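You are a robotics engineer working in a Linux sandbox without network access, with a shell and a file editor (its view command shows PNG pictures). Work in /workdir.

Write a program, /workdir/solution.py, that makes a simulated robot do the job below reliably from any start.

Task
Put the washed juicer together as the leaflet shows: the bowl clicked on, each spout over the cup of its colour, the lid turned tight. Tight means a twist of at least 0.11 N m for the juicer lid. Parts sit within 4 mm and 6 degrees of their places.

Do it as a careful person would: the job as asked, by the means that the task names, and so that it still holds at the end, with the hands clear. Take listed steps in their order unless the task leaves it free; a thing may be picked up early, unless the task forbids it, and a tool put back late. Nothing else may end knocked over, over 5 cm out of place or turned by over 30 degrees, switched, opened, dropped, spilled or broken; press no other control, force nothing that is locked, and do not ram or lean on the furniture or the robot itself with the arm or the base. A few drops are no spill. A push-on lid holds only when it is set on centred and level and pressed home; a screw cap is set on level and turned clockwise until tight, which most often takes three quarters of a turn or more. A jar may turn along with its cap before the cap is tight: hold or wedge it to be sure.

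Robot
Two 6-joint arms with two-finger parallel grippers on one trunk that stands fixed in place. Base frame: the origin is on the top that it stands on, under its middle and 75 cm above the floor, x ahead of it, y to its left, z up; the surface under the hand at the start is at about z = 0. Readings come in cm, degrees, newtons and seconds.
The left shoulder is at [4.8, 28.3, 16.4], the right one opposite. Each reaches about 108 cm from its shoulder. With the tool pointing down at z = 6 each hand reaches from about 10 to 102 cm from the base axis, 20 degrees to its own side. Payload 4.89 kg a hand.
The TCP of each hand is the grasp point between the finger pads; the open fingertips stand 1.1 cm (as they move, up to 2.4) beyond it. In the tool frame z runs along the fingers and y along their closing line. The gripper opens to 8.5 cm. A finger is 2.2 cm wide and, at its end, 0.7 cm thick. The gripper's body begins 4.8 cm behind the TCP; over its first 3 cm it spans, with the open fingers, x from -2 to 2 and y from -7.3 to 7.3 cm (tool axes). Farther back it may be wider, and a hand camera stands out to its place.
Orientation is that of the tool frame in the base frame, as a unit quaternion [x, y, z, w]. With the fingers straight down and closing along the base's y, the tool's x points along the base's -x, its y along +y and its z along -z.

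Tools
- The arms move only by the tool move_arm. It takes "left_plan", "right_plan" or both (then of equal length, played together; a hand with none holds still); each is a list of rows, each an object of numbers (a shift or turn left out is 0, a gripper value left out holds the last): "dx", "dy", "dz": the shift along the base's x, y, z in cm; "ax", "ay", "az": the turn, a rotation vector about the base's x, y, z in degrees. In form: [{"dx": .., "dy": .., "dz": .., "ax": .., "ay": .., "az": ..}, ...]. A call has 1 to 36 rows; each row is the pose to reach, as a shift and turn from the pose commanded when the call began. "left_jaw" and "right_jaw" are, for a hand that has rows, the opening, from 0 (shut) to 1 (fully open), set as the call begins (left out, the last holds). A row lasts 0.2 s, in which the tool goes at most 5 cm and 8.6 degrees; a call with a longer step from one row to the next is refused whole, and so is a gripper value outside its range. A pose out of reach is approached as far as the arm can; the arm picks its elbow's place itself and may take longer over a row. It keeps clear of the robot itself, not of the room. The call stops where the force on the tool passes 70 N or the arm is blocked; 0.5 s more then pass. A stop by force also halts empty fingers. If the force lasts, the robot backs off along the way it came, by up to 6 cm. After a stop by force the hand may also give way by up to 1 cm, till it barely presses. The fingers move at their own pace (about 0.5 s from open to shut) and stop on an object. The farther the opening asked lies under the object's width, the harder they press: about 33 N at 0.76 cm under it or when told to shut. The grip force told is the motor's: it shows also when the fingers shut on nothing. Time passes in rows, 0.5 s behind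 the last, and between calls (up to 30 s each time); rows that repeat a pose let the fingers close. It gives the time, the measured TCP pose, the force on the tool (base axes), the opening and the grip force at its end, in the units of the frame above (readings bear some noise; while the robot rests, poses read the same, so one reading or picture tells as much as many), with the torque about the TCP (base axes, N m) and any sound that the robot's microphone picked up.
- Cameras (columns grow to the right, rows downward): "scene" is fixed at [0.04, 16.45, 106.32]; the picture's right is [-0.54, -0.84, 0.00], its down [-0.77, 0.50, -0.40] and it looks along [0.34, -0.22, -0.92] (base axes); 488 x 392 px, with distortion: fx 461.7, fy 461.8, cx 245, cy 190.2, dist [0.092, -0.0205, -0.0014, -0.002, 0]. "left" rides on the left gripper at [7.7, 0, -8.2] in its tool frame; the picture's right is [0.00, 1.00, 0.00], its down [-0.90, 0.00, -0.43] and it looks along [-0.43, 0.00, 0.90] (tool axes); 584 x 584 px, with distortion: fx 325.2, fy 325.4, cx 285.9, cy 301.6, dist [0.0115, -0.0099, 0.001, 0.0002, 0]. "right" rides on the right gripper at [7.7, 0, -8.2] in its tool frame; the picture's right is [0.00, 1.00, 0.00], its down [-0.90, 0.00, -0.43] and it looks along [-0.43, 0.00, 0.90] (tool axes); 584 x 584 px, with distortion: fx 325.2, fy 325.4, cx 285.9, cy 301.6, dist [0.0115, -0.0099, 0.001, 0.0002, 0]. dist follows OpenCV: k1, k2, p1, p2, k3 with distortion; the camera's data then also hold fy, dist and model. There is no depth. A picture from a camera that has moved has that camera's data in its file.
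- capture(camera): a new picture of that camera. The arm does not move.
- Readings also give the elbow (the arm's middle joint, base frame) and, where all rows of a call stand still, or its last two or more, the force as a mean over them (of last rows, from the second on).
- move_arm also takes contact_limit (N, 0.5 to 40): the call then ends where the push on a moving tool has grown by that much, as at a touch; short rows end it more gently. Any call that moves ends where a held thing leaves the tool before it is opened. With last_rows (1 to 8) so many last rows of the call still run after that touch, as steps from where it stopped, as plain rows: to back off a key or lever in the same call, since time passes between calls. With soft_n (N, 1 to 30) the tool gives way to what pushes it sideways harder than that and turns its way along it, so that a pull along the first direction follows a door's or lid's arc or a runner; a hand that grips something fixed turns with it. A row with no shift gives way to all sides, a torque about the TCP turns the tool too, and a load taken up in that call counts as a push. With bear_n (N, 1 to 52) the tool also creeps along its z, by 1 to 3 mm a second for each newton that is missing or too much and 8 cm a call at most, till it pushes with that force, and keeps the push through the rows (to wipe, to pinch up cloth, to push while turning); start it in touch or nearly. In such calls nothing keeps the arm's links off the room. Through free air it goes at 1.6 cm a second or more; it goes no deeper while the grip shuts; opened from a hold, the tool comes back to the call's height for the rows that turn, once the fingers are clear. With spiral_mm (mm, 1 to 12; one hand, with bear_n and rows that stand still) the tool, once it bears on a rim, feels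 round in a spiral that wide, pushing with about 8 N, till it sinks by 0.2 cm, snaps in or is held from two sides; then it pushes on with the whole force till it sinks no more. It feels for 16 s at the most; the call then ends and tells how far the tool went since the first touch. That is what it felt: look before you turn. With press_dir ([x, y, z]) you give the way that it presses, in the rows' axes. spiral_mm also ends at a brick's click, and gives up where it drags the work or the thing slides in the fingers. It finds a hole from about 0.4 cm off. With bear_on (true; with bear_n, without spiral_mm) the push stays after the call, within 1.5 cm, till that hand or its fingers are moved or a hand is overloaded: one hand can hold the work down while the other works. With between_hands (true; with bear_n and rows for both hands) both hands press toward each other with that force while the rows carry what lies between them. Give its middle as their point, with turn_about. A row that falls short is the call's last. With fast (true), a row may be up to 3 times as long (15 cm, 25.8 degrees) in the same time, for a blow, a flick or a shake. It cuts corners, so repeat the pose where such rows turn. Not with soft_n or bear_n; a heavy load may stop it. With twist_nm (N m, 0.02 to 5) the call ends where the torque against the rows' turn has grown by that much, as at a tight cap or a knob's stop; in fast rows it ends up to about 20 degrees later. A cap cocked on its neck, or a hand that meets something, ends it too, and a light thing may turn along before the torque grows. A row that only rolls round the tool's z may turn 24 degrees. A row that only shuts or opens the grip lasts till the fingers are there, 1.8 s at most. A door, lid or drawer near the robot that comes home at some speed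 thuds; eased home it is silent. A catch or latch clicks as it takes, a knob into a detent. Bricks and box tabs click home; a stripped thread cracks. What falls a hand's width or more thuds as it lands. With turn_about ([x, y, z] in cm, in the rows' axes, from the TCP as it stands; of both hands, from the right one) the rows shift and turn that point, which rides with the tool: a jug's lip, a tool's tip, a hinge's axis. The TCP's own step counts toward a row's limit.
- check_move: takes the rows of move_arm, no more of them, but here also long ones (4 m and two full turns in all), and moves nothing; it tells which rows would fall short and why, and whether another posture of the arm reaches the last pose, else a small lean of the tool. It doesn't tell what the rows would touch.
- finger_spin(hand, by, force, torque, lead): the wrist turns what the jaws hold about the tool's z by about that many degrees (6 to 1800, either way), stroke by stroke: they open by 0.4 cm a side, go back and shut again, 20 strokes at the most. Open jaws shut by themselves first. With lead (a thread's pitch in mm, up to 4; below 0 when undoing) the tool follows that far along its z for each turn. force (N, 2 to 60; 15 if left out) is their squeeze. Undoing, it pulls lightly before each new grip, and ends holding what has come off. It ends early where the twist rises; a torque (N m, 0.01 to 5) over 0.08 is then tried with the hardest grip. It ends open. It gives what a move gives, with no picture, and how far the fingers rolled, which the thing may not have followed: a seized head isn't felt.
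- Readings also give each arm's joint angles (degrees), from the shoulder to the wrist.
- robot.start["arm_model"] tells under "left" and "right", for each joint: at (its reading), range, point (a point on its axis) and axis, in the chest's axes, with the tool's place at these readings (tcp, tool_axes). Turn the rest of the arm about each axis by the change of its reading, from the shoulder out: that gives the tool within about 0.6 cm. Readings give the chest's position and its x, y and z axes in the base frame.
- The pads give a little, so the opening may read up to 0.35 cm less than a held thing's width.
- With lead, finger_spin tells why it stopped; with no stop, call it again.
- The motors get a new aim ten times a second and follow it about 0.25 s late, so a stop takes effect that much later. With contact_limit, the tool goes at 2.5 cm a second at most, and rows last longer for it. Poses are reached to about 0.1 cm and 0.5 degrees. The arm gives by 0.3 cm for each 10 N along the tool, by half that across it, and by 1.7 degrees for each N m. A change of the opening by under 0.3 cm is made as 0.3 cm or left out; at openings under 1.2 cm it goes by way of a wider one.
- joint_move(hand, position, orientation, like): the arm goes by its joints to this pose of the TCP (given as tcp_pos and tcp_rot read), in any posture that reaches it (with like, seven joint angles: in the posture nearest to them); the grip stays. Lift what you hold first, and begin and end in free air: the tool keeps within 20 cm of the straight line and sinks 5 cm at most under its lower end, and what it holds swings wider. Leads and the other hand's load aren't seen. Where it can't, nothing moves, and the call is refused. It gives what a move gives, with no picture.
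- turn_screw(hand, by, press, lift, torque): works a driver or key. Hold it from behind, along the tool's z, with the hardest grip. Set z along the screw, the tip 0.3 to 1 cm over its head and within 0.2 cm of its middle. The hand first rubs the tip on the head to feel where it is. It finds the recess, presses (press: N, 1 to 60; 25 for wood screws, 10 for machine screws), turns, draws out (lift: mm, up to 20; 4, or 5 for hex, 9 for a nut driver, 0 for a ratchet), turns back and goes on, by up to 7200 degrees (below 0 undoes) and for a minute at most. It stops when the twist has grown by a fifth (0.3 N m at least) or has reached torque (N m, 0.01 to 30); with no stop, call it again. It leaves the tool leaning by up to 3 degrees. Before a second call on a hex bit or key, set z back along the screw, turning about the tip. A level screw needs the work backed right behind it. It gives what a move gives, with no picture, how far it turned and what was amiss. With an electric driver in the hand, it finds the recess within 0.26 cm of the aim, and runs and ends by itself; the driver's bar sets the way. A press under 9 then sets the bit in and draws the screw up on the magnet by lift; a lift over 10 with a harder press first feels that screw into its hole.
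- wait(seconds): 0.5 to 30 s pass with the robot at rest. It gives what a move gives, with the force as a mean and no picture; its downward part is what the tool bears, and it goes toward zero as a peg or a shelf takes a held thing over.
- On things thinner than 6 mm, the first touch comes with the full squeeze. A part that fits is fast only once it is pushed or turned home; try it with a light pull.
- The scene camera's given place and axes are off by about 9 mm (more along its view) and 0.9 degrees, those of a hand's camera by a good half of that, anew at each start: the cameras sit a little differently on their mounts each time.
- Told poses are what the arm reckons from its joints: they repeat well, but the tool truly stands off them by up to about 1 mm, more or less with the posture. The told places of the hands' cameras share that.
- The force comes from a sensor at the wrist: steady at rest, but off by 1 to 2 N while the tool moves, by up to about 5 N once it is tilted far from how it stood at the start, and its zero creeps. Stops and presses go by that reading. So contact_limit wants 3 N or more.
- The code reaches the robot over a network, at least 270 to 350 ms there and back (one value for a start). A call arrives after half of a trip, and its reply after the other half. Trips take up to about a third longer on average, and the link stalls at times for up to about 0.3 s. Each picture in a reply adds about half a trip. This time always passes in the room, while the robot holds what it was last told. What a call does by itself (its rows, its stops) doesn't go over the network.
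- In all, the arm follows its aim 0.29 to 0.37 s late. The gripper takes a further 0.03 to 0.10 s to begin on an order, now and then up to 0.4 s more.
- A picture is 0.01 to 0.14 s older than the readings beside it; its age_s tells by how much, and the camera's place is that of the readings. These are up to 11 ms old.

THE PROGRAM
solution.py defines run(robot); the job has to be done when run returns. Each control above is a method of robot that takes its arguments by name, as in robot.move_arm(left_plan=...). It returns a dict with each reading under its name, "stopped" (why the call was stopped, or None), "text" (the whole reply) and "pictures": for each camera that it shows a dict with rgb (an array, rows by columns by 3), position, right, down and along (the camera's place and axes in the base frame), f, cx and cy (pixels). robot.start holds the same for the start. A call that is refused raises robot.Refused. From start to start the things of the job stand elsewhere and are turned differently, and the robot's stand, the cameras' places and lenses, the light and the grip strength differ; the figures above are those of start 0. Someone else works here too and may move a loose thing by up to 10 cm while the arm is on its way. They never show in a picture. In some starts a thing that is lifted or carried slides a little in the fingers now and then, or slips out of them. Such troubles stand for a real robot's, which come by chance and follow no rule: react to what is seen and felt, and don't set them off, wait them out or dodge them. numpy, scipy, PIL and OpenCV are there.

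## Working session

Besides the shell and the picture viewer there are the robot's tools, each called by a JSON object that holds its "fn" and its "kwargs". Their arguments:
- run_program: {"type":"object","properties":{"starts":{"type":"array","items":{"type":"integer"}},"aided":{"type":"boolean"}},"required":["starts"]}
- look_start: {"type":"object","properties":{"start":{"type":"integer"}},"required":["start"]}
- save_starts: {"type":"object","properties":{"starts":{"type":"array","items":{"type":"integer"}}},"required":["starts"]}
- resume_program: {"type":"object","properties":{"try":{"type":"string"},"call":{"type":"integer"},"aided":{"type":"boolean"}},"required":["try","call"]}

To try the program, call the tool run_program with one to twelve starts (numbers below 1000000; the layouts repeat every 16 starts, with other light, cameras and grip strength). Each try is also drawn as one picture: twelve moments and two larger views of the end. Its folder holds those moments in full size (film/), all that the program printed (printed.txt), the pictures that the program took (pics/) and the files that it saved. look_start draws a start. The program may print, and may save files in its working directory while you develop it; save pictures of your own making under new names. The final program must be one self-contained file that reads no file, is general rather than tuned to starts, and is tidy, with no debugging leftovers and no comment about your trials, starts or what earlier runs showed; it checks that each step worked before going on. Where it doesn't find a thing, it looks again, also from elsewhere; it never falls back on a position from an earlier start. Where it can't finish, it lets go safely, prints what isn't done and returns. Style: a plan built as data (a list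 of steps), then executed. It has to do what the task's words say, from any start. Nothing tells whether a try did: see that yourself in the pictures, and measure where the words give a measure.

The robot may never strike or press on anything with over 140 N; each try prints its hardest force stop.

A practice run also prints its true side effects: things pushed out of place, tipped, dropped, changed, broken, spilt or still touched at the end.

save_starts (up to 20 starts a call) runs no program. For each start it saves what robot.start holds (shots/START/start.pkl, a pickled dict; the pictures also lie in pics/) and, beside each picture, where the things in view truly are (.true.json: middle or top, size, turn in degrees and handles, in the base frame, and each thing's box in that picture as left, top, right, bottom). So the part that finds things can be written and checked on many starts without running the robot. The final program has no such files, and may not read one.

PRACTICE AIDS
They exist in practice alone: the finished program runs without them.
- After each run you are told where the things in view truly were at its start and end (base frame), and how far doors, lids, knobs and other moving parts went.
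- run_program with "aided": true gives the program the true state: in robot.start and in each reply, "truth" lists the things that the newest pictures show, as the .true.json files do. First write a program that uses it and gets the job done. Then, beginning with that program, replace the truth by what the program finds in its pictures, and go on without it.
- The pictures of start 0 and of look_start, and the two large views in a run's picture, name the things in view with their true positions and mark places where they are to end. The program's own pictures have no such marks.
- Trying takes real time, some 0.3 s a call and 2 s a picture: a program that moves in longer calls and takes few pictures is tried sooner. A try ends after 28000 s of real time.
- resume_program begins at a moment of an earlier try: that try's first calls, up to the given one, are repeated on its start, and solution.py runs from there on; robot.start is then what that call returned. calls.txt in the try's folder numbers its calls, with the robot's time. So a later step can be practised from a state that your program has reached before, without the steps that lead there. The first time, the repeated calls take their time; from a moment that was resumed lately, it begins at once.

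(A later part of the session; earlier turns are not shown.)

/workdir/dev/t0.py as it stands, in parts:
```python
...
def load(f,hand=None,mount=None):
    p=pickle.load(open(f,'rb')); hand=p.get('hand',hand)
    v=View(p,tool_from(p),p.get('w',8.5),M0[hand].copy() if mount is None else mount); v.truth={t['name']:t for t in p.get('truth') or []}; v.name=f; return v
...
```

View /workdir/start0/pics/000_scene.png

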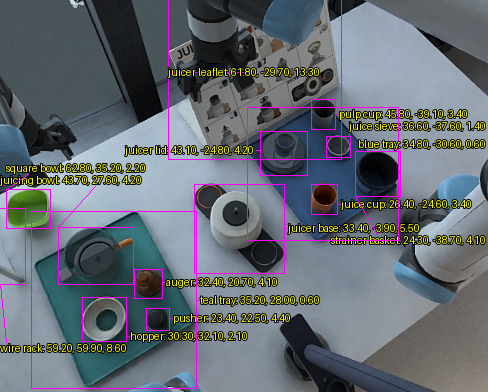

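```bash
cd /workdir && ls runs/008_start0 runs/009_start5 | head -80; cat runs/008_start0/printed.txt | cut -c1-260 | head -120
```

```text
runs/008_start0:
a_done.pkl
a_done.png
a_hover.pkl
a_hover.png
a_pre.pkl
a_pre.png
calls.txt
film
film.png
floor.pkl
floor.png
h_depth.pkl
h_depth.png
h_held.pkl
h_held.png
h_hover.pkl
h_hover.png
h_pre.pkl
h_pre.png
l_done.pkl
l_done.png
l_hover.pkl
l_hover.png
l_in.pkl
l_in.png
l_pre.pkl
l_pre.png
l_t.pkl
l_t.png
pics
printed.txt
s_done.pkl
s_done.png
s_held.pkl
s_held.png
s_held2.pkl
s_held2.png
s_hover.pkl
s_hover.png
s_in.pkl
s_in.png
s_pre.pkl
s_pre.png
snapped.pkl
snapped.png
solution.py

runs/009_start5:
calls.txt
film
film.png
log.pkl
pics
printed.txt
solution.py
trace.txt
102.4 go l p=[29.46, -0.61, 17.51] yaw=49.1 t=0.1 F=[1.0, 0.3, -0.8] T=[0.03, 0.21, 0.01] w=0.47 g=30.4
106.7 in l p=[29.4, -0.46, 15.45] yaw=49.1 t=0.1 F=[0.3, -0.2, -0.7] T=[0.13, 0.07, 0.01] w=0.47 g=30.5 stopped in row 17 (left hand): the force on the tool changed by as much as was asked; the commanded pose now lies on the row's line, as far along as the too
108.0 jaw l p=[29.4, -0.46, 15.43] yaw=49.1 t=0.3 F=[0.2, -0.1, 0.0] T=[0.01, 0.03, 0.0] w=2.2 g=0.1
110.1 go l p=[33.56, -4.06, 13.52] yaw=49.0 t=0.4 F=[-0.2, -0.3, 0.8] T=[0.04, -0.04, 0.01] w=2.2 g=0.1
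   truth floor juicing bowl [33.5, -4.0, 11.9] yaw 9.0 tilt 0 [8.1, 15.6]
   truth floor juicer base [33.4, -3.9, 5.5] yaw 9.0 tilt 0 [0.0, 11.0]
113.1 bear l p=[33.57, -4.07, 11.81] yaw=49.1 t=0.1 F=[-4.1, 4.6, 21.3] T=[0.06, 0.05, 0.03] w=2.2 g=0.2 heard: snap
115.6 bear l p=[33.57, -4.08, 11.81] yaw=49.1 t=0.1 F=[-6.4, 7.4, 33.6] T=[0.1, 0.11, 0.0] w=2.23 g=0.5
dict_keys(['stopped', 'text', 'clock', 'left_tcp_pos', 'left_tcp_rot', 'left_force', 'left_mean force', 'left_torque', 'left_gripper_width', 'left_grip_force', 'left_joint angles', 'left_elbow', 'right_tcp_pos', 'right_tcp_rot', 'right_force', 'right_mean forc
117.6 go l p=[35.37, -1.77, 23.72] yaw=49.1 t=0.1 F=[-0.1, -0.5, -0.4] T=[0.09, -0.02, 0.0] w=2.2 g=0.0
119.3 go l p=[35.37, -1.79, 23.74] yaw=49.1 t=0.1 F=[0.1, -0.8, -0.5] T=[0.12, 0.0, -0.01] w=8.53 g=0.0
   truth snapped juicing bowl [33.5, -3.9, 11.8] yaw 9.0 tilt 0 [8.0, 15.5]
   truth snapped juicer base [33.5, -3.9, 5.5] yaw 9.0 tilt 0 [0.0, 11.0]
122.7 go l p=[31.98, 31.95, 28.0] yaw=0.1 t=0.1 F=[0.8, -0.4, -0.2] T=[0.08, 0.1, 0.01] w=8.53 g=0.1
CHK [ 24.2 -43.5   8.5   0. ] 0.4 {'stopped': None, 'right hand would fall short': "row 2 (row 2: the arm would meet the robot's body; short by 11.5 cm and 0.0 degrees; no clear posture reaches the last pose from here; it does with the tool turned by [-11.0, 1
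CHK [ 24.2 -34.1   8.5   0. ] 0.5 {'stopped': None, 'right hand would fall short': "row 2 (row 2: the arm would meet the robot's body; short by 5.2 cm and 0.0 degrees; no clear posture reaches the last pose from here; it does with the tool turned by [-15.0, 0.
CHK [ 24.2 -38.8   8.5   0. ] 0.5 {'stopped': None, 'right hand would fall short': "row 2 (row 2: the arm would meet the robot's body; short by 4.7 cm and 0.0 degrees; no clear posture reaches the last pose from here; it does with the tool turned by [-11.0, 11
CHK [ 28.9 -38.8   8.5  90. ] 0.5 {'stopped': None, 'every row is in reach': ''}
CHK [ 19.5 -38.8   8.5  90. ] 0.8 {'stopped': None, 'right hand would fall short': "row 1, 2 (row 1: the arm would meet the robot's body; short by 4.8 cm and 27.0 degrees; no clear posture reaches the last pose from here; it does with the tool turned by [-21.0
CHK [ 28.9 -38.8   8.5 -90. ] 0.5 {'stopped': None, 'every row is in reach': ''}
CHK [ 24.2 -38.8   8.5 150. ] 0.4 {'stopped': None, 'right hand would fall short': 'row 1, 2 (row 1: joint 6 at its end (1 is at the shoulder); short by 0.8 cm and 8.0 degrees; no clear posture reaches the last pose from here; it does with the tool turned by [
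CHK [  24.2  -38.8    8.5 -120. ] 0.5 {'stopped': None, 'right hand would fall short': "row 1, 2 (row 1: the arm would meet the robot's body; short by 0.8 cm and 7.0 degrees; no clear posture reaches the last pose from here; it does with the tool turned by [-1
CHK [ 24.2 -38.8   8.5 170. ] 0.6 {'stopped': None, 'right hand would fall short': 'row 1, 2 (row 1: joint 6 at its end (1 is at the shoulder); short by 2.0 cm and 24.0 degrees; no clear posture reaches the last pose from here; it does with the tool turned by 
right hand would fall short: row 1, 2 (row 1: joint 6 at its end (1 is at the shoulder); short by 2.0 cm and 24.0 degrees; no clear posture reaches the last pose from here; it does with the tool turned by [-15.0, 3.0, 0.0] degrees about the base axes)
128.1 go r p=[24.66, -38.34, 20.43] yaw=56.8 t=0.0 F=[-0.1, 0.0, 0.1] T=[-0.01, 0.0, 0.03] w=5.49 g=0.0 right hand out of reach, approached as far as the arm can: row 9 (row 9: the arm would meet the robot's body; short by 0.7 cm and 3.0 degrees)
129.3 go r p=[24.57, -38.52, 18.24] yaw=57.6 t=0.3 F=[-0.3, -0.2, 0.2] T=[0.01, -0.01, 0.03] w=5.49 g=0.1 right hand out of reach, approached as far as the arm can: row 1 (row 1: the arm would meet the robot's body; short by 0.6 cm and 0.0 degrees)
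   truth s_pre strainer basket [24.3, -38.7, 4.1] yaw 40.0 tilt 0 [0.4, 7.7]
130.8 go r p=[24.53, -38.54, 18.14] yaw=57.6 t=0.3 F=[0.1, 0.1, 0.0] T=[-0.05, 0.01, 0.03] w=5.49 g=0.1 right hand out of reach, approached as far as the arm can: row 1 (row 1: the arm would meet the robot's body; short by 0.4 cm and 0.0 degrees)
132.2 spread r p=[24.72, -38.64, 18.2] yaw=57.5 t=0.3 F=[7.8, -5.4, 0.3] T=[0.08, 0.08, -0.06] w=8.37 g=0.1
133.5 go r p=[25.06, -39.16, 16.69] yaw=56.9 t=5.8 F=[2.5, -2.8, 3.7] T=[0.2, 0.18, 0.04] w=8.56 g=0.1 stops so far: 1, the hardest at 84 N stopped in row 2 (right hand): the force on the tool passed its limit at 84 N (the readings are from after the stop); th
   truth s_held strainer basket [24.3, -38.7, 4.1] yaw 40.0 tilt 0 [0.4, 7.7]
135.6 jaw r p=[25.03, -39.09, 16.64] yaw=57.1 t=3.5 F=[-0.5, -0.2, 0.4] T=[0.04, -0.06, 0.0] w=2.6 g=0.0 stops so far: 1, the hardest at 84 N
136.7 go r p=[24.37, -38.78, 16.12] yaw=57.6 t=2.7 F=[0.0, -0.5, 0.3] T=[0.04, 0.0, 0.04] w=2.6 g=0.1 right hand out of reach, approached as far as the arm can: row 1 (row 1: the arm would meet the robot's body; short by 2.4 cm and 3.0 degrees) stops so far: 1
137.9 go r p=[24.36, -38.78, 16.1] yaw=57.6 t=2.7 F=[-0.2, -0.5, 0.0] T=[0.04, -0.01, 0.02] w=2.6 g=0.0 right hand out of reach, approached as far as the arm can: row 1 (row 1: the arm would meet the robot's body; short by 2.8 cm and 3.0 degrees) stops so far:
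139.2 jaw r p=[24.36, -38.78, 16.1] yaw=57.6 t=2.7 F=[-0.3, 0.1, -0.3] T=[-0.04, -0.03, 0.03] w=0.0 g=26.1 stops so far: 1, the hardest at 84 N
140.3 go r p=[24.03, -38.57, 15.91] yaw=57.6 t=2.3 F=[0.0, -0.4, 0.0] T=[0.05, 0.0, 0.03] w=0.0 g=26.6 right hand out of reach, approached as far as the arm can: row 1 (row 1: the arm would meet the robot's body; short by 2.4 cm and 2.0 degrees) stops so far: 
   truth s_held2 strainer basket [24.3, -38.7, 4.1] yaw 40.0 tilt 0 [0.4, 7.7]
145.1 go r p=[33.44, 0.62, 24.74] yaw=-0.1 t=0.1 F=[-0.1, -0.1, 0.3] T=[-0.01, 0.01, 0.02] w=0.0 g=25.4 stops so far: 1, the hardest at 84 N
   truth s_hover strainer basket [24.3, -38.7, 4.1] yaw 40.0 tilt 0 [0.4, 7.7]
148.7 go r p=[33.42, 0.66, 19.53] yaw=-0.0 t=0.3 F=[-0.2, 0.1, 0.2] T=[-0.04, -0.03, 0.04] w=0.0 g=25.7 stops so far: 1, the hardest at 84 N
152.5 in r p=[33.39, 0.6, 17.76] yaw=-0.1 t=0.7 F=[-0.3, -0.9, 0.7] T=[0.01, -0.04, 0.02] w=0.0 g=26.0 stops so far: 1, the hardest at 84 N stopped in row 15 (right hand): the force on the tool changed by as much as was asked; the commanded pose now lies on th
   truth s_in strainer basket [24.3, -38.7, 4.1] yaw 40.0 tilt 0 [0.4, 7.7]
154.3 jaw r p=[33.38, 0.59, 17.84] yaw=-0.1 t=0.6 F=[-0.2, -1.1, 1.9] T=[-0.07, -0.04, 0.01] w=1.64 g=0.1 stops so far: 1, the hardest at 84 N
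156.0 go r p=[36.43, -4.12, 24.96] yaw=-0.0 t=0.3 F=[-0.4, 0.6, -0.4] T=[-0.11, -0.04, 0.01] w=1.61 g=0.2 stops so far: 1, the hardest at 84 N
157.8 go r p=[36.42, -4.1, 24.94] yaw=-0.0 t=0.2 F=[-0.4, 0.9, -0.6] T=[-0.15, -0.03, 0.02] w=8.49 g=0.1 stops so far: 1, the hardest at 84 N
   truth s_done strainer basket [24.3, -38.7, 4.1] yaw 40.0 tilt 0 [0.4, 7.7]
   truth s_done juicing bowl [33.5, -3.9, 11.8] yaw 9.0 tilt 0 [8.0, 15.5]
   truth s_done juicer base [33.5, -3.9, 5.5] yaw 9.0 tilt 0 [0.0, 11.0]
160.9 go r p=[31.98, -31.95, 28.01] yaw=-0.0 t=0.2 F=[0.8, 0.1, -0.5] T=[-0.05, 0.15, 0.0] w=8.49 g=0.2 stops so far: 1, the hardest at 84 N
163.1 go l p=[32.35, 20.6, 12.01] yaw=0.1 t=0.4 F=[0.3, -0.5, -0.2] T=[0.07, 0.03, 0.01] w=4.19 g=0.0 stops so far: 1, the hardest at 84 N
   truth a_pre auger [32.4, 20.7, 4.1] yaw -93.0 tilt 0 [0.4, 7.8]
164.7 go l p=[32.51, 20.63, 12.03] yaw=0.1 t=0.2 F=[0.4, 0.0, 0.2] T=[-0.01, 0.05, 0.01] w=4.19 g=0.0 stops so far: 1, the hardest at 84 N
166.0 go l p=[32.33, 20.62, 8.39] yaw=0.1 t=0.4 F=[0.2, -0.7, 0.6] T=[0.11, 0.03, 0.0] w=4.19 g=0.0 stops so far: 1, the hardest at 84 N
167.5 jaw l p=[32.34, 20.6, 8.41] yaw=0.1 t=0.4 F=[0.4, -0.5, 1.2] T=[0.01, 0.04, 0.0] w=1.8 g=33.5 stops so far: 1, the hardest at 84 N
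171.5 go l p=[33.58, -4.01, 25.0] yaw=0.1 t=0.4 F=[0.5, -0.4, -0.2] T=[0.05, 0.06, 0.01] w=1.8 g=32.5 stops so far: 1, the hardest at 84 N
   truth a_hover auger [33.5, -4.0, 20.7] yaw -93.0 tilt 1 [16.9, 24.4]
175.1 go l p=[33.4, -4.0, 19.98] yaw=0.1 t=0.2 F=[0.9, -0.1, -0.3] T=[0.02, 0.11, 0.02] w=1.8 g=32.8 stops so far: 1, the hardest at 84 N
179.8 in l p=[33.48, -4.04, 17.44] yaw=0.1 t=0.3 F=[0.0, 0.1, 0.9] T=[-0.01, -0.03, 0.0] w=1.8 g=32.8 stops so far: 1, the hardest at 84 N stopped in row 20 (left hand): the force on the tool changed by as much as was asked; the commanded pose now lies on the 
181.2 jaw l p=[33.48, -4.04, 17.43] yaw=0.1 t=0.3 F=[0.0, -0.2, 0.6] T=[0.04, -0.01, 0.01] w=3.01 g=0.1 stops so far: 1, the hardest at 84 N
182.9 go l p=[36.53, -4.01, 25.01] yaw=0.1 t=0.4 F=[0.1, -0.2, 0.1] T=[0.02, 0.01, 0.0] w=3.01 g=0.1 stops so far: 1, the hardest at 84 N
184.6 go l p=[36.53, -4.01, 25.0] yaw=0.1 t=0.3 F=[-0.2, -0.4, -0.2] T=[0.04, -0.03, -0.01] w=8.53 g=0.1 stops so far: 1, the hardest at 84 N
   truth a_done auger [33.4, -4.0, 13.1] yaw -93.0 tilt 0 [9.4, 16.8]
   truth a_done strainer basket [24.3, -38.7, 4.1] yaw 40.0 tilt 0 [0.4, 7.7]
188.2 go l p=[32.02, 31.97, 27.98] yaw=0.1 t=0.4 F=[0.8, -0.5, -0.1] T=[0.07, 0.12, -0.01] w=8.53 g=0.1 stops so far: 1, the hardest at 84 N
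190.8 go r p=[43.06, -24.91, 12.02] yaw=-0.1 t=0.4 F=[0.0, 0.8, -0.4] T=[-0.13, 0.02, 0.03] w=6.6 g=0.0 stops so far: 1, the hardest at 84 N
   truth l_pre juicer lid [43.1, -24.8, 4.2] yaw -90.0 tilt 0 [0.4, 7.9]
192.4 go r p=[42.95, -24.88, 12.01] yaw=-0.1 t=0.2 F=[0.3, 0.1, -0.3] T=[-0.03, 0.07, 0.03] w=6.6 g=0.1 stops so far: 1, the hardest at 84 N
193.5 go r p=[43.07, -24.86, 8.72] yaw=-0.1 t=0.2 F=[-0.3, 0.0, -0.4] T=[0.0, -0.03, 0.04] w=6.6 g=0.1 stops so far: 1, the hardest at 84 N
195.5 jaw r p=[43.07, -24.86, 8.74] yaw=-0.0 t=0.3 F=[0.0, 0.1, -0.5] T=[-0.04, -0.02, 0.03] w=4.5 g=32.3 stops so far: 1, the hardest at 84 N
201.3 go r p=[33.46, -4.07, 27.96] yaw=130.0 t=0.3 F=[-0.4, 0.7, -1.2] T=[-0.11, -0.07, 0.03] w=4.5 g=33.0 stops so far: 1, the hardest at 84 N
202.4 go r p=[33.42, -4.12, 25.53] yaw=129.9 t=0.1 F=[-0.1, 0.9, -1.8] T=[-0.17, 0.01, 0.04] w=4.5 g=33.0 stops so far: 1, the hardest at 84 N
   truth l_hover juicer lid [33.5, -4.1, 20.9] yaw 40.0 tilt 0 [17.1, 24.7]
207.0 in r p=[33.38, -3.95, 23.35] yaw=129.9 t=0.2 F=[-0.2, 4.9, -2.2] T=[-0.13, 0.11, -0.01] w=4.5 g=32.2 stops so far: 1, the hardest at 84 N stopped in row 17 (right hand): the force on the tool changed by as much as was asked; the commanded pose now lies o
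   truth l_in juicer lid [33.5, -4.0, 18.8] yaw 40.0 tilt 0 [15.0, 22.5]
   truth l_in juicing bowl [33.5, -3.9, 11.8] yaw 9.0 tilt 0 [8.0, 15.5]
   truth l_in juicer base [33.5, -3.9, 5.5] yaw 9.0 tilt 0 [0.0, 11.0]
210.8 turn-60 tw0.06 b6 r p=[33.43, -3.97, 23.26] yaw=70.0 t=0.4 F=[0.2, 1.8, 3.3] T=[0.08, -0.13, 0.04] w=4.5 g=32.2 stops so far: 1, the hardest at 84 N
   truth l_t juicer lid [33.5, -4.0, 18.7] yaw -20.0 tilt 0 [14.9, 22.4]
   truth l_t juicing bowl [33.5, -3.9, 11.8] yaw 9.0 tilt 0 [8.0, 15.5]
   truth l_t juicer base [33.5, -3.9, 5.5] yaw 9.0 tilt 0 [0.0, 11.0]
214.3 turn-60 tw0.06 b6 r p=[33.45, -4.01, 23.17] yaw=10.0 t=0.4 F=[0.6, 3.3, 4.8] T=[-0.29, -0.18, 0.04] w=4.5 g=33.1 stops so far: 1, the hardest at 84 N
   truth l_t juicer lid [33.5, -4.0, 18.6] yaw -80.0 tilt 0 [14.8, 22.3]
   truth l_t juicing bowl [33.5, -3.9, 11.8] yaw 9.0 tilt 0 [8.0, 15.5]
   truth l_t juicer base [33.5, -4.0, 5.5] yaw 9.0 tilt 0 [0.0, 11.0]
217.3 turn-60 tw0.06 b6 r p=[33.44, -4.03, 23.09] yaw=-31.5 t=0.2 F=[0.8, -0.1, 0.0] T=[0.01, 0.12, -0.08] w=4.5 g=32.6 stops so far: 1, the hardest at 84 N stopped in row 9 (right hand): the torque grew by the amount asked; the commanded pose is now the measu
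   truth l_t juicer lid [33.5, -4.0, 18.5] yaw -121.0 tilt 0 [14.7, 22.2]
   truth l_t juicing bowl [33.5, -3.9, 11.8] yaw 9.0 tilt 0 [8.0, 15.5]
   truth l_t juicer base [33.5, -4.0, 5.5] yaw 9.0 tilt 0 [0.0, 11.0]
219.1 wait r p=[33.44, -4.03, 23.09] yaw=-31.3 t=0.2 F=[0.7, -0.1, -0.1] T=[0.01, 0.09, -0.08] w=4.5 g=32.2 stops so far: 1, the hardest at 84 N
221.2 turn-6 tw0.5 b12 r p=[33.44, -4.03, 23.08] yaw=-36.8 t=0.2 F=[-2.0, -2.0, 12.2] T=[-0.06, 0.11, 0.16] w=4.5 g=32.9 stops so far: 1, the hardest at 84 N
   truth l_t juicer lid [33.5, -3.9, 18.5] yaw -127.0 tilt 0 [14.7, 22.2]
   truth l_t juicing bowl [33.5, -3.9, 11.8] yaw 9.0 tilt 0 [8.0, 15.5]
   truth l_t juicer base [33.5, -4.0, 5.5] yaw 9.0 tilt 0 [0.0, 11.0]
223.8 turn-6 tw0.5 b12 r p=[33.44, -4.02, 23.07] yaw=-42.6 t=0.4 F=[-1.4, -0.9, 9.9] T=[-0.17, 0.14, 0.24] w=4.5 g=32.6 stops so far: 1, the hardest at 84 N
   truth l_t juicer lid [33.5, -3.9, 18.5] yaw -133.0 tilt 0 [14.7, 22.2]
   truth l_t juicing bowl [33.5, -3.9, 11.8] yaw 9.0 tilt 0 [8.0, 15.5]
   truth l_t juicer base [33.5, -3.9, 5.5] yaw 9.0 tilt 0 [0.0, 11.0]
226.4 turn-6 tw0.5 b12 r p=[33.43, -4.02, 23.06] yaw=-48.7 t=0.3 F=[-1.5, -1.4, 9.5] T=[-0.11, 0.12, 0.23] w=4.5 g=32.4 stops so far: 1, the hardest at 84 N
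   truth l_t juicer lid [33.5, -3.9, 18.5] yaw -139.0 tilt 0 [14.7, 22.2]
   truth l_t juicing bowl [33.5, -3.9, 11.8] yaw 9.0 tilt 0 [8.0, 15.5]
   truth l_t juicer base [33.5, -3.9, 5.5] yaw 9.0 tilt 0 [0.0, 11.0]
229.4 turn-6 tw0.5 b12 r p=[33.45, -4.05, 23.03] yaw=-54.0 t=0.5 F=[-0.9, -2.7, 11.3] T=[-0.07, 0.18, 0.55] w=4.5 g=32.4 stops so far: 1, the hardest at 84 N
   truth l_t juicer lid [33.5, -3.9, 18.5] yaw -140.0 tilt 0 [14.7, 22.2]
   truth l_t juicing bowl [33.5, -3.9, 11.8] yaw 9.0 tilt 0 [8.0, 15.5]
   truth l_t juicer base [33.5, -3.9, 5.5] yaw 9.0 tilt 0 [0.0, 11.0]
232.0 turn-6 tw0.5 b12 r p=[33.51, -4.2, 23.06] yaw=-60.3 t=0.4 F=[0.6, -9.0, 12.8] T=[-0.25, 0.18, 0.47] w=4.43 g=31.4 stops so far: 1, the hardest at 84 N
   truth l_t juicer lid [33.4, -3.9, 18.5] yaw -140.0 tilt 0 [14.7, 22.2]
   truth l_t juicing bowl [33.5, -3.9, 11.8] yaw 9.0 tilt 0 [8.0, 15.5]
   truth l_t juicer base [33.4, -3.9, 5.5] yaw 9.0 tilt 0 [0.0, 11.0]
235.8 turn8 tw0.5 b12 r p=[33.54, -4.17, 23.07] yaw=-53.6 t=0.5 F=[0.1, -7.9, 12.9] T=[-0.18, -0.15, -0.21] w=4.43 g=30.9 stops so far: 1, the hardest at 84 N
   truth l_t juicer lid [33.4, -3.9, 18.5] yaw -134.0 tilt 0 [14.7, 22.2]
   truth l_t juicing bowl [33.5, -3.9, 11.8] yaw 9.0 tilt 0 [8.0, 15.5]
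   truth l_t juicer base [33.4, -3.9, 5.5] yaw 9.0 tilt 0 [0.0, 11.0]
238.8 turn8 tw0.5 b12 r p=[33.56, -4.15, 23.08] yaw=-45.3 t=0.5 F=[2.3, -4.3, 11.2] T=[-0.28, -0.12, -0.13] w=4.43 g=30.5 stops so far: 1, the hardest at 84 N
   truth l_t juicer lid [33.4, -3.9, 18.5] yaw -125.0 tilt 0 [14.7, 22.2]
   truth l_t juicing bowl [33.5, -3.9, 11.8] yaw 9.0 tilt 0 [8.0, 15.5]
   truth l_t juicer base [33.4, -3.9, 5.5] yaw 9.0 tilt 0 [0.0, 11.0]
243.1 turn-30 tw0.2 b12 r p=[33.53, -4.18, 23.07] yaw=-53.6 t=0.4 F=[0.0, -0.1, 0.0] T=[-0.06, 0.05, -0.17] w=4.43 g=30.5 stops so far: 1, the hardest at 84 N stopped in row 7 (right hand): the torque grew by the amount asked; the commanded pose is now the mea
   truth l_t juicer lid [33.4, -3.9, 18.5] yaw -133.0 tilt 0 [14.7, 22.2]
   truth l_t juicing bowl [33.5, -3.9, 11.8] yaw 9.0 tilt 0 [8.0, 15.5]
```

```bash
cd /workdir && python3 - <<'E'
import pickle
log=pickle.load(open('runs/009_start5/log.pkl','rb'))
seen=set()
for n,kw,r in log:
    k=(n,tuple(r.keys()))
    if k in seen: continue
    seen.add(k)
    print(n,{a:(str(b)[:150] if a not in('pictures','text','truth') else '..') for a,b in r.items() if not a.startswith(('left_','right_'))})
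print([t for t in log[0][2]['truth']][:3])
E
head -30 runs/009_start5/trace.txt | cut -c1-220
```

```text
start {'stopped': 'None', 'text': '..', 'clock': '0.0', 'chest position': '[0.0, 0.0, 16.38]', 'chest axes': '[[1.0, -0.0002, 0.0], [0.0002, 1.0, 0.0], [0.0, 0.0, 1.0]]', 'truth': '..', 'pictures': '..', 'arm_model': "{'left': {'at': [-26.43, -30.29, 0.0, 116.93, 86.78, 89.98, -26.42], 'range': [[-170.0, 170.0], [-95.0, 112.0], [0.0, 0.0], [2.0, 164.0], [-66.0, 273."}
move_arm {'stopped': 'None', 'text': '..', 'clock': '1.2', "left joints allow a turn about the tool's z of": '[140.0, -210.0]', 'chest position': '[0.0, 0.0, 16.38]', 'chest axes': '[[1.0, 0.0, 0.0], [0.0, 1.0, 0.0], [0.0, 0.0, 1.0]]', 'truth': '..', 'pictures': '..'}
move_arm {'stopped': 'None', 'text': '..', 'clock': '4.7', "right joints allow a turn about the tool's z of": '[210.0, -140.0]', 'chest position': '[0.0, 0.0, 16.38]', 'chest axes': '[[1.0, -0.0001, 0.0], [0.0001, 1.0, 0.0], [0.0, 0.0, 1.0]]', 'truth': '..', 'pictures': '..'}
capture {'stopped': 'None', 'text': '..', 'taken': '', 'truth': '..', 'pictures': '..'}
move_arm {'stopped': 'None', 'text': '..', 'clock': '34.1', "left joints allow a turn about the tool's z of": '[140.0, -200.0]', 'chest position': '[0.0, 0.0, 16.38]', 'chest axes': '[[1.0, 0.0, 0.0], [0.0, 1.0, 0.0], [0.0, 0.0, 1.0]]', 'truth': '..', 'pictures': '..'}
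check_move {'stopped': 'None', 'text': '..', 'left hand would fall short': "row 12, 13, 14, 15, 16, 17, 18, 19, 20, 21, 22, 23, 24, 25, 26, 27, 28 (row 12: the arm would meet the robot's body; short by 0.5 cm and 0.0 degrees; ", 'truth': '..', 'pictures': '..'}
check_move {'stopped': 'None', 'text': '..', 'every row is in reach': '', 'truth': '..', 'pictures': '..'}
[{'name': 'juicer base', 'centre': [27.7, 8.9, 5.5], 'size': [27.0, 12.4, 11.0], 'yaw': 177.0, 'tilt': 0, 'foot_top_z': [0.0, 11.0]}, {'name': 'juice cup', 'centre': [19.3, -3.7, 3.0], 'size': [5.8, 5.8, 6.0], 'yaw': 175.0, 'tilt': 0, 'foot_top_z': [0.0, 6.0]}, {'name': 'pulp cup', 'centre': [41.4, -26.8, 3.4], 'size': [5.8, 5.8, 6.0], 'yaw': -116.0, 'tilt': 0, 'foot_top_z': [0.4, 6.4]}]
1 t=1.2 l p=[32.03, 43.97, 36.01] yaw=-0.0 F=[0.5, -0.1, -0.2] T=[0.02, 0.08, -0.02] w=8.53 {'left_jaw': 1.0} 
2 t=4.7 r p=[31.99, -43.93, 35.97] yaw=-0.0 F=[0.3, 0.4, 0.0] T=[-0.05, 0.05, 0.0] w=8.53 {'right_jaw': 1.0} 
3 t=7.6 l p=[34.93, 9.03, 32.99] yaw=-0.0 F=[-0.1, -0.1, 0.2] T=[0.0, -0.03, 0.01] w=8.53 {} 
4 capture 
5 t=9.9 l p=[30.72, -3.11, 31.97] yaw=-0.0 F=[0.1, -0.2, -0.1] T=[0.03, -0.01, -0.02] w=8.53 {} 
6 capture 
7 t=13.7 l p=[28.52, 6.06, 26.02] yaw=-75.2 F=[0.2, 0.0, 0.2] T=[0.02, 0.01, 0.03] w=8.53 {} 
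8 capture 
9 t=17.4 l p=[31.66, 8.87, 18.05] yaw=0.2 F=[-0.5, 0.4, 0.2] T=[-0.05, -0.09, -0.01] w=8.53 {} 
10 capture 
11 t=20.9 l p=[28.53, 11.83, 25.94] yaw=75.0 F=[0.2, 0.8, -0.2] T=[-0.11, 0.0, -0.01] w=8.53 {} 
12 capture 
13 t=24.6 l p=[30.64, 20.88, 32.06] yaw=-0.1 F=[0.2, -0.7, -0.3] T=[0.12, 0.05, -0.01] w=8.53 {} 
14 capture 
15 t=26.3 l p=[31.01, 24.0, 32.99] yaw=-0.0 F=[0.1, -0.3, 0.3] T=[0.05, -0.01, 0.01] w=8.53 {} 
16 capture 
17 t=28.6 l p=[34.99, 37.97, 32.95] yaw=-0.0 F=[-0.3, 0.5, 0.0] T=[-0.08, -0.07, -0.02] w=8.53 {} 
18 capture 
19 t=30.6 l p=[31.98, 43.96, 36.01] yaw=-0.1 F=[-0.5, 0.2, 0.0] T=[-0.02, -0.08, -0.02] w=8.53 {} 
20 capture 
21 t=33.0 l p=[34.19, 31.72, 30.04] yaw=-19.8 F=[0.4, 0.5, -0.1] T=[-0.06, 0.06, 0.01] w=8.53 {} 
22 t=34.1 l p=[34.18, 31.75, 30.04] yaw=-19.8 F=[0.4, 0.8, -0.3] T=[-0.08, 0.06, 0.01] w=8.53 {'left_jaw': 1.0} 
23 check_move left hand would fall short: row 12, 13, 14, 15, 16, 17, 18, 19, 20, 21, 22, 23, 24, 25, 26, 27, 28 (row 12: the arm would meet the robot's body; short by 0.5 cm and 0.0 degrees; no clear posture reach
   # MAP 8.5 5.3 0 -120 22.0 the arm would meet the robot's body
24 check_move left hand would fall short: row 12, 13, 14, 15, 16, 17, 18, 19, 20, 21, 22, 23, 24, 25, 26, 27, 28 (row 12: the arm would meet the robot's body; short by 0.4 cm and 0.0 degrees; no clear posture reach
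   # MAP 8.5 5.3 0 -90 22.0 the arm would meet the robot's body
25 check_move left hand would fall short: row 12, 13, 14, 15, 16, 17, 18, 19, 20, 21, 22, 23, 24, 25, 26, 27, 28 (row 12: the arm would meet the robot's body; short by 0.4 cm and 0.0 degrees; no clear posture reach
   # MAP 8.5 5.3 0 -60 22.0 the arm would meet the robot's body
26 check_move left hand would fall short: row 12, 13, 14, 15, 16, 17, 18, 19, 20, 21, 22, 23, 24, 25, 26, 27, 28 (row 12: the arm would meet the robot's body; short by 0.4 cm and 0.0 degrees; no clear posture reach
   # MAP 8.5 5.3 0 -30 22.0 the arm would meet the robot's body
```

```bash
cd /workdir && cat runs/008_start0/solution.py | tail -90; sed -n 120,200p runs/008_start0/printed.txt | cut -c1-200; ls pics | head -50
```

```text
import sys; sys.path.insert(0,'/workdir/dev')
from lib1 import *
def chk(robot,a,*way):
    rows=[dict(zip(['dx','dy','dz','ax','ay','az'],map(float,np.r_[np.array(w[:3])-a.pos,0,0,w[3]-a.yaw]))) for w in way]
    t=time.time(); r=robot.check_move(**{a.h+'_plan':rows})
    print('CHK',np.round(way[-1],1),round(time.time()-t,1),{k:v for k,v in r.items() if k not in('truth','pictures','text')})
    return r
def run(robot):
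    a=A(robot,'left'); a.last=robot.wait(seconds=.5); b=A(robot,'right'); b.last=a.last
    B=['juicing bowl','juicer base']; c=np.array([33.49,-4.04]); y=49
    g=c+5.37*unit(y+90)
    a.go([*g,17.5,y]); a.go([*g,14.9,y],step=.15,contact_limit=4,tag='in')
    a.jaw(2.2); a.go([*g,19],[*c,19],[*c,13.5]); a.cap('floor',B)
    a.rows([np.zeros(6)]*8,tag='bear',bear_n=22)
    a.rows([np.zeros(6)]*8,tag='bear',bear_n=32); print(a.last.keys(), a.last.get('heard'))
    a.go([*c,22],[*(c+3*unit(y)),25],jaw=2.2); a.go(a.pos,jaw=8.5); a.cap('snapped',B); a.go([32,32,28,0])
    c=np.array([33.42,-4.10]); s=np.array([24.24,-38.77])
    for yaw,off in [(0,-4.7),(0,4.7),(0,0),(90,-4.7),(90,4.7),(-90,4.7),(150,0),(-120,0),(170,0)]:
        q=s+off*unit(yaw+90); r=chk(robot,b,[*q,20,yaw],[*q,8.5,yaw])
    print(r['text'])
    S=['strainer basket']
    b.go([*s,20,60],jaw=5.5); b.go([*s,12,60]); b.cap('s_pre',S)
    b.go([*s,7.7-1.0+tip(7.3),60],step=.5,contact_limit=5)
    b.jaw(8.5,'spread'); b.go([*s,13]); T=b.cap('s_held',S)
    if T[S[0]]['centre'][2]>6:
        b.go([*s,27],[*c,27,0],[*c,24.6]); b.cap('s_hover',S)
        b.go([*c,19.5],step=.5,contact_limit=5); b.go([*c,15.5],step=.15,contact_limit=4,tag='in'); b.cap('s_in',S); b.jaw(5.5)
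    else:
        b.jaw(2.6); q=s+4.72*unit(150); b.go([*q,13,60]); b.go([*q,7.7-1+2.4]); b.jaw(0); b.go([*q,13]); b.cap('s_held2',S)
        g=c+4.72*unit(90); b.go([*q,27],[*g,27,0],[*g,24.8]); b.cap('s_hover',S)
        b.go([*g,19.5],step=.5,contact_limit=5); b.go([*g,16.5],step=.15,contact_limit=4,tag='in'); b.cap('s_in',S); b.jaw(1.6)
    b.go([*b.pos[:2],22],[c[0]+3,c[1],25]); b.go(b.pos,jaw=8.5); b.cap('s_done',S+B); b.go([32,-32,28,0])
    # auger
    S=['auger']; c=np.array([33.49,-4.02]); a.go([32.4,20.6,12],jaw=4.2); T=a.cap('a_pre',S); s=np.array(T['auger']['centre'][:2])+[.02,-.08]
    a.go([*s,12]); a.go([*s,8.4]); a.jaw(0); a.go([*s,27],[*c,27],[*c,25]); a.cap('a_hover',S)
    a.go([*c,20],step=.5,contact_limit=5); a.go([*c,17],step=.15,contact_limit=4,tag='in'); a.jaw(3)
    a.go([*c,22],[c[0]+3,c[1],25]); a.go(a.pos,jaw=8.5); a.cap('a_done',S+['strainer basket']); a.go([32,32,28,0])
    # lid
    S=['juicer lid']; c=np.array([33.42,-4.08]); b.go([43,-24.9,20],[43,-24.9,12],jaw=6.6); T=b.cap('l_pre',S); s=np.array(T[S[0]]['centre'][:2])+[-.06,-.08]
    b.go([*s,12]); b.go([*s,8.75]); b.jaw(0); b.go([*s,28],[*c,28,130]); b.go([*c,25.5,130]); b.cap('l_hover',S)
    b.go([*c,22.5],step=.15,contact_limit=4,tag='in'); b.cap('l_in',S+B)
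    def turn(d,st,tw,bear=6):
        n=int(abs(d)/st); k=dict(bear_n=bear) if bear else {}
        b.rows([[0,0,0,0,0,d*i/n] for i in range(1,n+1)],tag=f'turn{d} tw{tw} b{bear}',twist_nm=tw,**k); b.cap('l_t',S+B); return b.last['stopped']
    def regrip():
        b.jaw(6); b.rows([[0,0,0,0,0,20*i] for i in range(1,11)],tag='back'); b.jaw(0)
    turned=0
    for i in range(8):
        if turned>=240: regrip(); turned-=200
        st=turn(-60,6,.06); turned+=60
        if st: break
    if turned>=200: regrip()
    b.last=robot.wait(seconds=.5); b.log('wait')
    for i in range(5): turn(-6,1,.5,12)
    turn(8,1,.5,12); turn(8,1,.5,12); turn(-30,1.5,.2,12)
    b.jaw(6); b.go([*c,28],[c[0]+3*unit(b.yaw)[0],c[1]+3*unit(b.yaw)[1],31]); b.go(b.pos,jaw=8.5); b.cap('l_done',S+B); b.go([32,-32,31,0])
    # hopper
    S=['hopper']; a.go([30.3,32,8],jaw=5); T=a.cap('h_pre',S); s=np.array(T['hopper']['centre'][:2])+[.02,-.08]
    q=s+[0,4.39]; a.go([*q,8],jaw=1.2); a.go([*q,6.5]); a.go([*q,4.4],step=.1,contact_limit=3,tag='depth'); a.cap('h_depth',S)
    a.go([*q,8],[*s,8],jaw=1.2); a.go([*s,8],jaw=6.0); a.go([*s,3.7-.55+tip(6.7)]); a.jaw(8.5,'spread'); a.go([*s,10]); a.cap('h_held',S)
    a.go([*s,30],[*c,30]); a.cap('h_hover',S)
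   truth l_t juicing bowl [33.5, -3.9, 11.8] yaw 9.0 tilt 0 [8.0, 15.5]
   truth l_t juicer base [33.4, -3.9, 5.5] yaw 9.0 tilt 0 [0.0, 11.0]
244.9 jaw r p=[33.53, -4.18, 23.06] yaw=-53.1 t=0.4 F=[-0.3, 0.3, -0.7] T=[-0.06, -0.03, 0.02] w=6.08 g=0.0 stops so far: 1, the hardest at 84 N
246.6 go r p=[35.22, -6.51, 30.94] yaw=-53.1 t=0.3 F=[-0.5, -0.3, 0.0] T=[0.02, -0.06, 0.02] w=6.08 g=0.1 stops so far: 1, the hardest at 84 N
248.4 go r p=[35.22, -6.47, 31.01] yaw=-53.1 t=0.4 F=[-0.7, -0.2, 0.0] T=[0.02, -0.05, -0.01] w=8.53 g=0.1 stops so far: 1, the hardest at 84 N
   truth l_done juicer lid [33.4, -3.9, 18.5] yaw -133.0 tilt 0 [14.7, 22.2]
   truth l_done juicing bowl [33.5, -3.9, 11.8] yaw 9.0 tilt 0 [8.0, 15.5]
   truth l_done juicer base [33.4, -3.9, 5.5] yaw 9.0 tilt 0 [0.0, 11.0]
251.4 go r p=[31.99, -31.94, 30.96] yaw=0.1 t=0.2 F=[0.1, 0.6, -0.4] T=[-0.1, 0.02, 0.0] w=8.53 g=0.1 stops so far: 1, the hardest at 84 N
253.5 go l p=[30.29, 32.02, 8.02] yaw=0.1 t=0.4 F=[0.5, 0.0, 0.6] T=[0.0, 0.08, 0.01] w=5.05 g=0.1 stops so far: 1, the hardest at 84 N
   truth h_pre hopper [30.3, 32.1, 2.1] yaw -15.0 tilt 0 [0.4, 3.7]
255.3 go l p=[30.32, 36.41, 7.98] yaw=0.1 t=0.4 F=[1.1, -0.5, 0.1] T=[0.08, 0.16, 0.0] w=1.24 g=0.1 stops so far: 1, the hardest at 84 N
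256.5 go l p=[30.32, 36.35, 6.48] yaw=0.1 t=0.4 F=[0.4, 0.0, 0.4] T=[0.02, 0.08, 0.01] w=1.24 g=0.0 stops so far: 1, the hardest at 84 N
261.6 depth l p=[30.35, 36.42, 4.58] yaw=0.1 t=0.3 F=[1.0, 0.2, 1.3] T=[-0.07, 0.13, 0.0] w=1.24 g=0.3 stops so far: 1, the hardest at 84 N stopped in row 21 (left hand): the force on the tool changed
   truth h_depth hopper [30.2, 32.4, 2.5] yaw -17.0 tilt 9 [0.0, 5.0]
263.6 go l p=[30.29, 32.05, 8.04] yaw=0.1 t=0.4 F=[0.5, 1.0, -0.1] T=[-0.14, 0.09, 0.01] w=1.24 g=0.0 stops so far: 1, the hardest at 84 N
265.4 go l p=[30.34, 31.98, 8.0] yaw=0.1 t=0.4 F=[1.0, 0.1, 0.0] T=[-0.01, 0.16, -0.01] w=6.04 g=0.1 stops so far: 1, the hardest at 84 N
266.5 go l p=[30.27, 32.05, 4.92] yaw=0.1 t=0.1 F=[0.5, 0.4, 1.3] T=[-0.17, 0.12, 0.0] w=6.04 g=0.5 stops so far: 1, the hardest at 84 N
267.8 spread l p=[30.27, 32.03, 4.88] yaw=0.1 t=0.1 F=[0.6, 0.3, 0.1] T=[-0.03, 0.08, 0.0] w=8.65 g=0.1 stops so far: 1, the hardest at 84 N
269.1 go l p=[30.32, 32.04, 9.94] yaw=0.1 t=0.1 F=[0.5, 0.1, -0.2] T=[0.0, 0.06, -0.01] w=8.65 g=0.1 stops so far: 1, the hardest at 84 N
   truth h_held hopper [30.4, 32.1, 7.7] yaw -15.0 tilt 0 [6.0, 9.3]
273.9 go l p=[33.43, -4.16, 29.98] yaw=0.1 t=0.2 F=[0.1, 0.6, -0.5] T=[-0.09, 0.02, 0.0] w=8.65 g=0.1 stops so far: 1, the hardest at 84 N
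   truth h_hover hopper [33.5, -4.1, 27.7] yaw -15.0 tilt 0 [26.0, 29.4]
a.png
lb.png
lm.png
lt.png
m0.png
m1.png
m2.png
sc0.png
sc1.png
sc2.png
```

```bash
cd /workdir && python3 - <<'E'
import json,glob,numpy as np
names=set()
for i in range(16):
    T={}
    for f in glob.glob(f'shots/{i}/pics/*.true.json'):
        for t in json.load(open(f))['things']: T[t['name']]=t
    names|=set(T)
    short={'juicer base':'B','pulp cup':'pc','juice cup':'jc','juice sieve':'sv','juicing bowl':'bw','strainer basket':'st','auger':'au','juicer lid':'li','hopper':'ho','pusher':'pu','juicer leaflet':'LF'}
    print(i,' '.join(f"{s}({T[n]['centre'][0]:.0f},{T[n]['centre'][1]:.0f}"+(f",{T[n]['yaw']:.0f})" if s in('B','bw','LF') else ')') for n,s in short.items() if n in T))
    print('    ',' | '.join(f"{n}{t['centre']}{t['size']}y{t['yaw']:.0f}" for n,t in T.items() if n not in short and 'tray' not in n))
E
```

```text
0 B(33,-4,9) pc(46,-39) jc(26,-25) sv(37,-38) bw(44,28,-93) st(24,-39) au(32,21) li(43,-25) ho(30,32) pu(23,22) LF(62,-30,-90)
     square bowl[62.8, 35.2, 2.2][9.4, 9.4, 4.4]y-113 | wire rack[59.2, 59.9, 8.6][33.0, 21.1, 17.1]y-90
1 B(38,2,-161) pc(46,-39) jc(31,-25) sv(36,-40) bw(45,31,75) st(25,-37) au(32,20) li(43,-25) ho(23,33) pu(23,21) LF(62,-32,-90)
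     square bowl[63.5, 35.1, 2.2][9.4, 9.4, 4.4]y-72 | wire rack[59.3, 59.5, 8.6][33.0, 21.1, 17.1]y-92
2 B(25,4,-34) pc(40,-31) jc(26,-19) sv(32,-33) bw(39,32,-91) st(20,-32) au(28,25) li(38,-20) ho(26,37) pu(19,27) LF(57,-27,-90)
     square bowl[58.3, 40.8, 2.2][9.4, 9.4, 4.4]y-88 | wire rack[55.0, 64.4, 8.6][33.0, 21.1, 17.1]y-90
3 B(40,-1,-180) pc(45,-39) jc(30,-22) sv(36,-38) bw(43,28,-91) st(25,-36) au(32,20) li(43,-25) ho(22,35) pu(23,22) LF(62,-32,-90)
     square bowl[62.5, 65.3, 17.1][9.4, 9.4, 4.4]y-85 | wire rack[58.3, 60.0, 8.6][33.0, 21.1, 17.1]y-93
4 B(42,-3,-11) pc(45,-44) jc(32,-25) sv(36,-41) bw(43,22,-90) st(25,-42) au(32,15) li(43,-30) ho(27,32) pu(23,16) LF(62,-37,-90)
     square bowl[62.1, 26.3, 2.2][9.4, 9.4, 4.4]y-108 | wire rack[58.6, 53.8, 8.6][33.0, 21.1, 17.1]y-91
5 B(28,9,177) pc(41,-27) jc(19,-4) sv(32,-28) bw(38,37,-90) st(20,-27) au(27,30) li(38,-15) ho(25,44) pu(18,31) LF(57,-22,-90)
     square bowl[47.4, 74.9, 17.2][9.4, 9.4, 4.4]y-97 | wire rack[52.8, 69.0, 8.6][33.0, 21.1, 17.1]y-91
6 B(38,12,162) pc(41,-29) jc(27,-4) sv(33,-28) bw(39,44,-10) st(20,-27) au(27,30) li(38,-15) ho(22,46) pu(18,31) LF(57,-22,-90)
     square bowl[49.2, 75.7, 17.2][9.4, 9.4, 4.4]y-96 | wire rack[54.8, 69.9, 8.6][33.0, 21.1, 17.1]y-90
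7 B(34,4,-159) pc(46,-34) jc(30,-19) sv(37,-33) bw(43,32,-90) st(25,-32) au(32,25) li(43,-20) ho(26,39) LF(62,-30,-90)
     square bowl[63.9, 40.2, 2.2][9.4, 9.4, 4.4]y-109 | wire rack[58.0, 65.5, 8.6][33.0, 21.1, 17.1]y-91
8 B(40,-6,-93) pc(46,-44) jc(28,-30) sv(37,-43) bw(45,22,100) st(25,-42) au(32,15) li(43,-30) ho(30,32) pu(23,16) LF(62,-37,-90)
     square bowl[62.0, 60.3, 17.1][9.4, 9.4, 4.4]y-78 | wire rack[58.3, 54.7, 8.6][33.0, 21.1, 17.1]y-87
9 B(38,3,90) pc(47,-32) jc(31,-18) sv(36,-32) bw(46,39,3) st(24,-28) au(33,25) li(43,-20) ho(26,39) pu(24,26) LF(62,-27,-90)
     square bowl[63.6, 70.9, 17.1][9.4, 9.4, 4.4]y-81 | wire rack[59.6, 65.4, 8.6][33.0, 21.1, 17.1]y-90
10 B(32,14,-10) pc(46,-30) jc(28,-13) sv(36,-29) bw(43,37,-90) st(25,-29) au(32,30) li(43,-16) ho(23,42) pu(23,31) LF(62,-24,-90)
     square bowl[64.0, 39.6, 2.2][9.4, 9.4, 4.4]y-89 | wire rack[59.5, 69.3, 8.6][33.0, 21.1, 17.1]y-90
11 B(35,-6,-20) pc(46,-44) jc(31,-27) sv(37,-43) bw(44,23,90) st(25,-39) au(31,16) li(43,-30) ho(30,28) pu(22,18) LF(62,-37,-90)
     square bowl[61.9, 26.6, 2.2][9.4, 9.4, 4.4]y-100 | wire rack[52.5, 55.5, 8.6][33.0, 21.1, 17.1]y-90
12 B(31,8,-5) pc(40,-34) jc(19,-20) sv(31,-32) bw(38,32,-90) st(18,-31) au(27,25) li(36,-20) ho(25,41) LF(57,-27,-90)
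     square bowl[58.8, 39.3, 2.2][9.4, 9.4, 4.4]y-71 | wire rack[54.2, 63.8, 8.6][33.0, 21.1, 17.1]y-92
13 B(34,-2,-33) pc(44,-40) jc(22,-21) sv(37,-38) bw(43,27,-90) st(24,-38) au(32,20) li(43,-25) ho(28,34) pu(23,21) LF(62,-32,-90)
     square bowl[61.7, 64.2, 17.1][9.4, 9.4, 4.4]y-80 | wire rack[57.9, 58.7, 8.6][33.0, 21.1, 17.1]y-89
14 B(35,-3,2) pc(46,-34) jc(29,-21) sv(37,-33) bw(43,32,-90) st(25,-32) au(32,25) li(43,-20) ho(23,42) pu(23,26) LF(62,-27,-90)
     square bowl[65.9, 40.4, 2.2][9.4, 9.4, 4.4]y-89 | wire rack[51.6, 64.9, 8.6][33.0, 21.1, 17.1]y-84
15 B(26,1,179) pc(41,-34) jc(26,-16) sv(32,-33) bw(40,38,15) au(27,25) li(38,-20) ho(24,38) pu(18,27) LF(57,-26,-91)
     square bowl[56.1, 71.1, 17.1][9.4, 9.4, 4.4]y-79 | wire rack[52.5, 65.4, 8.6][33.0, 21.1, 17.1]y-88
```

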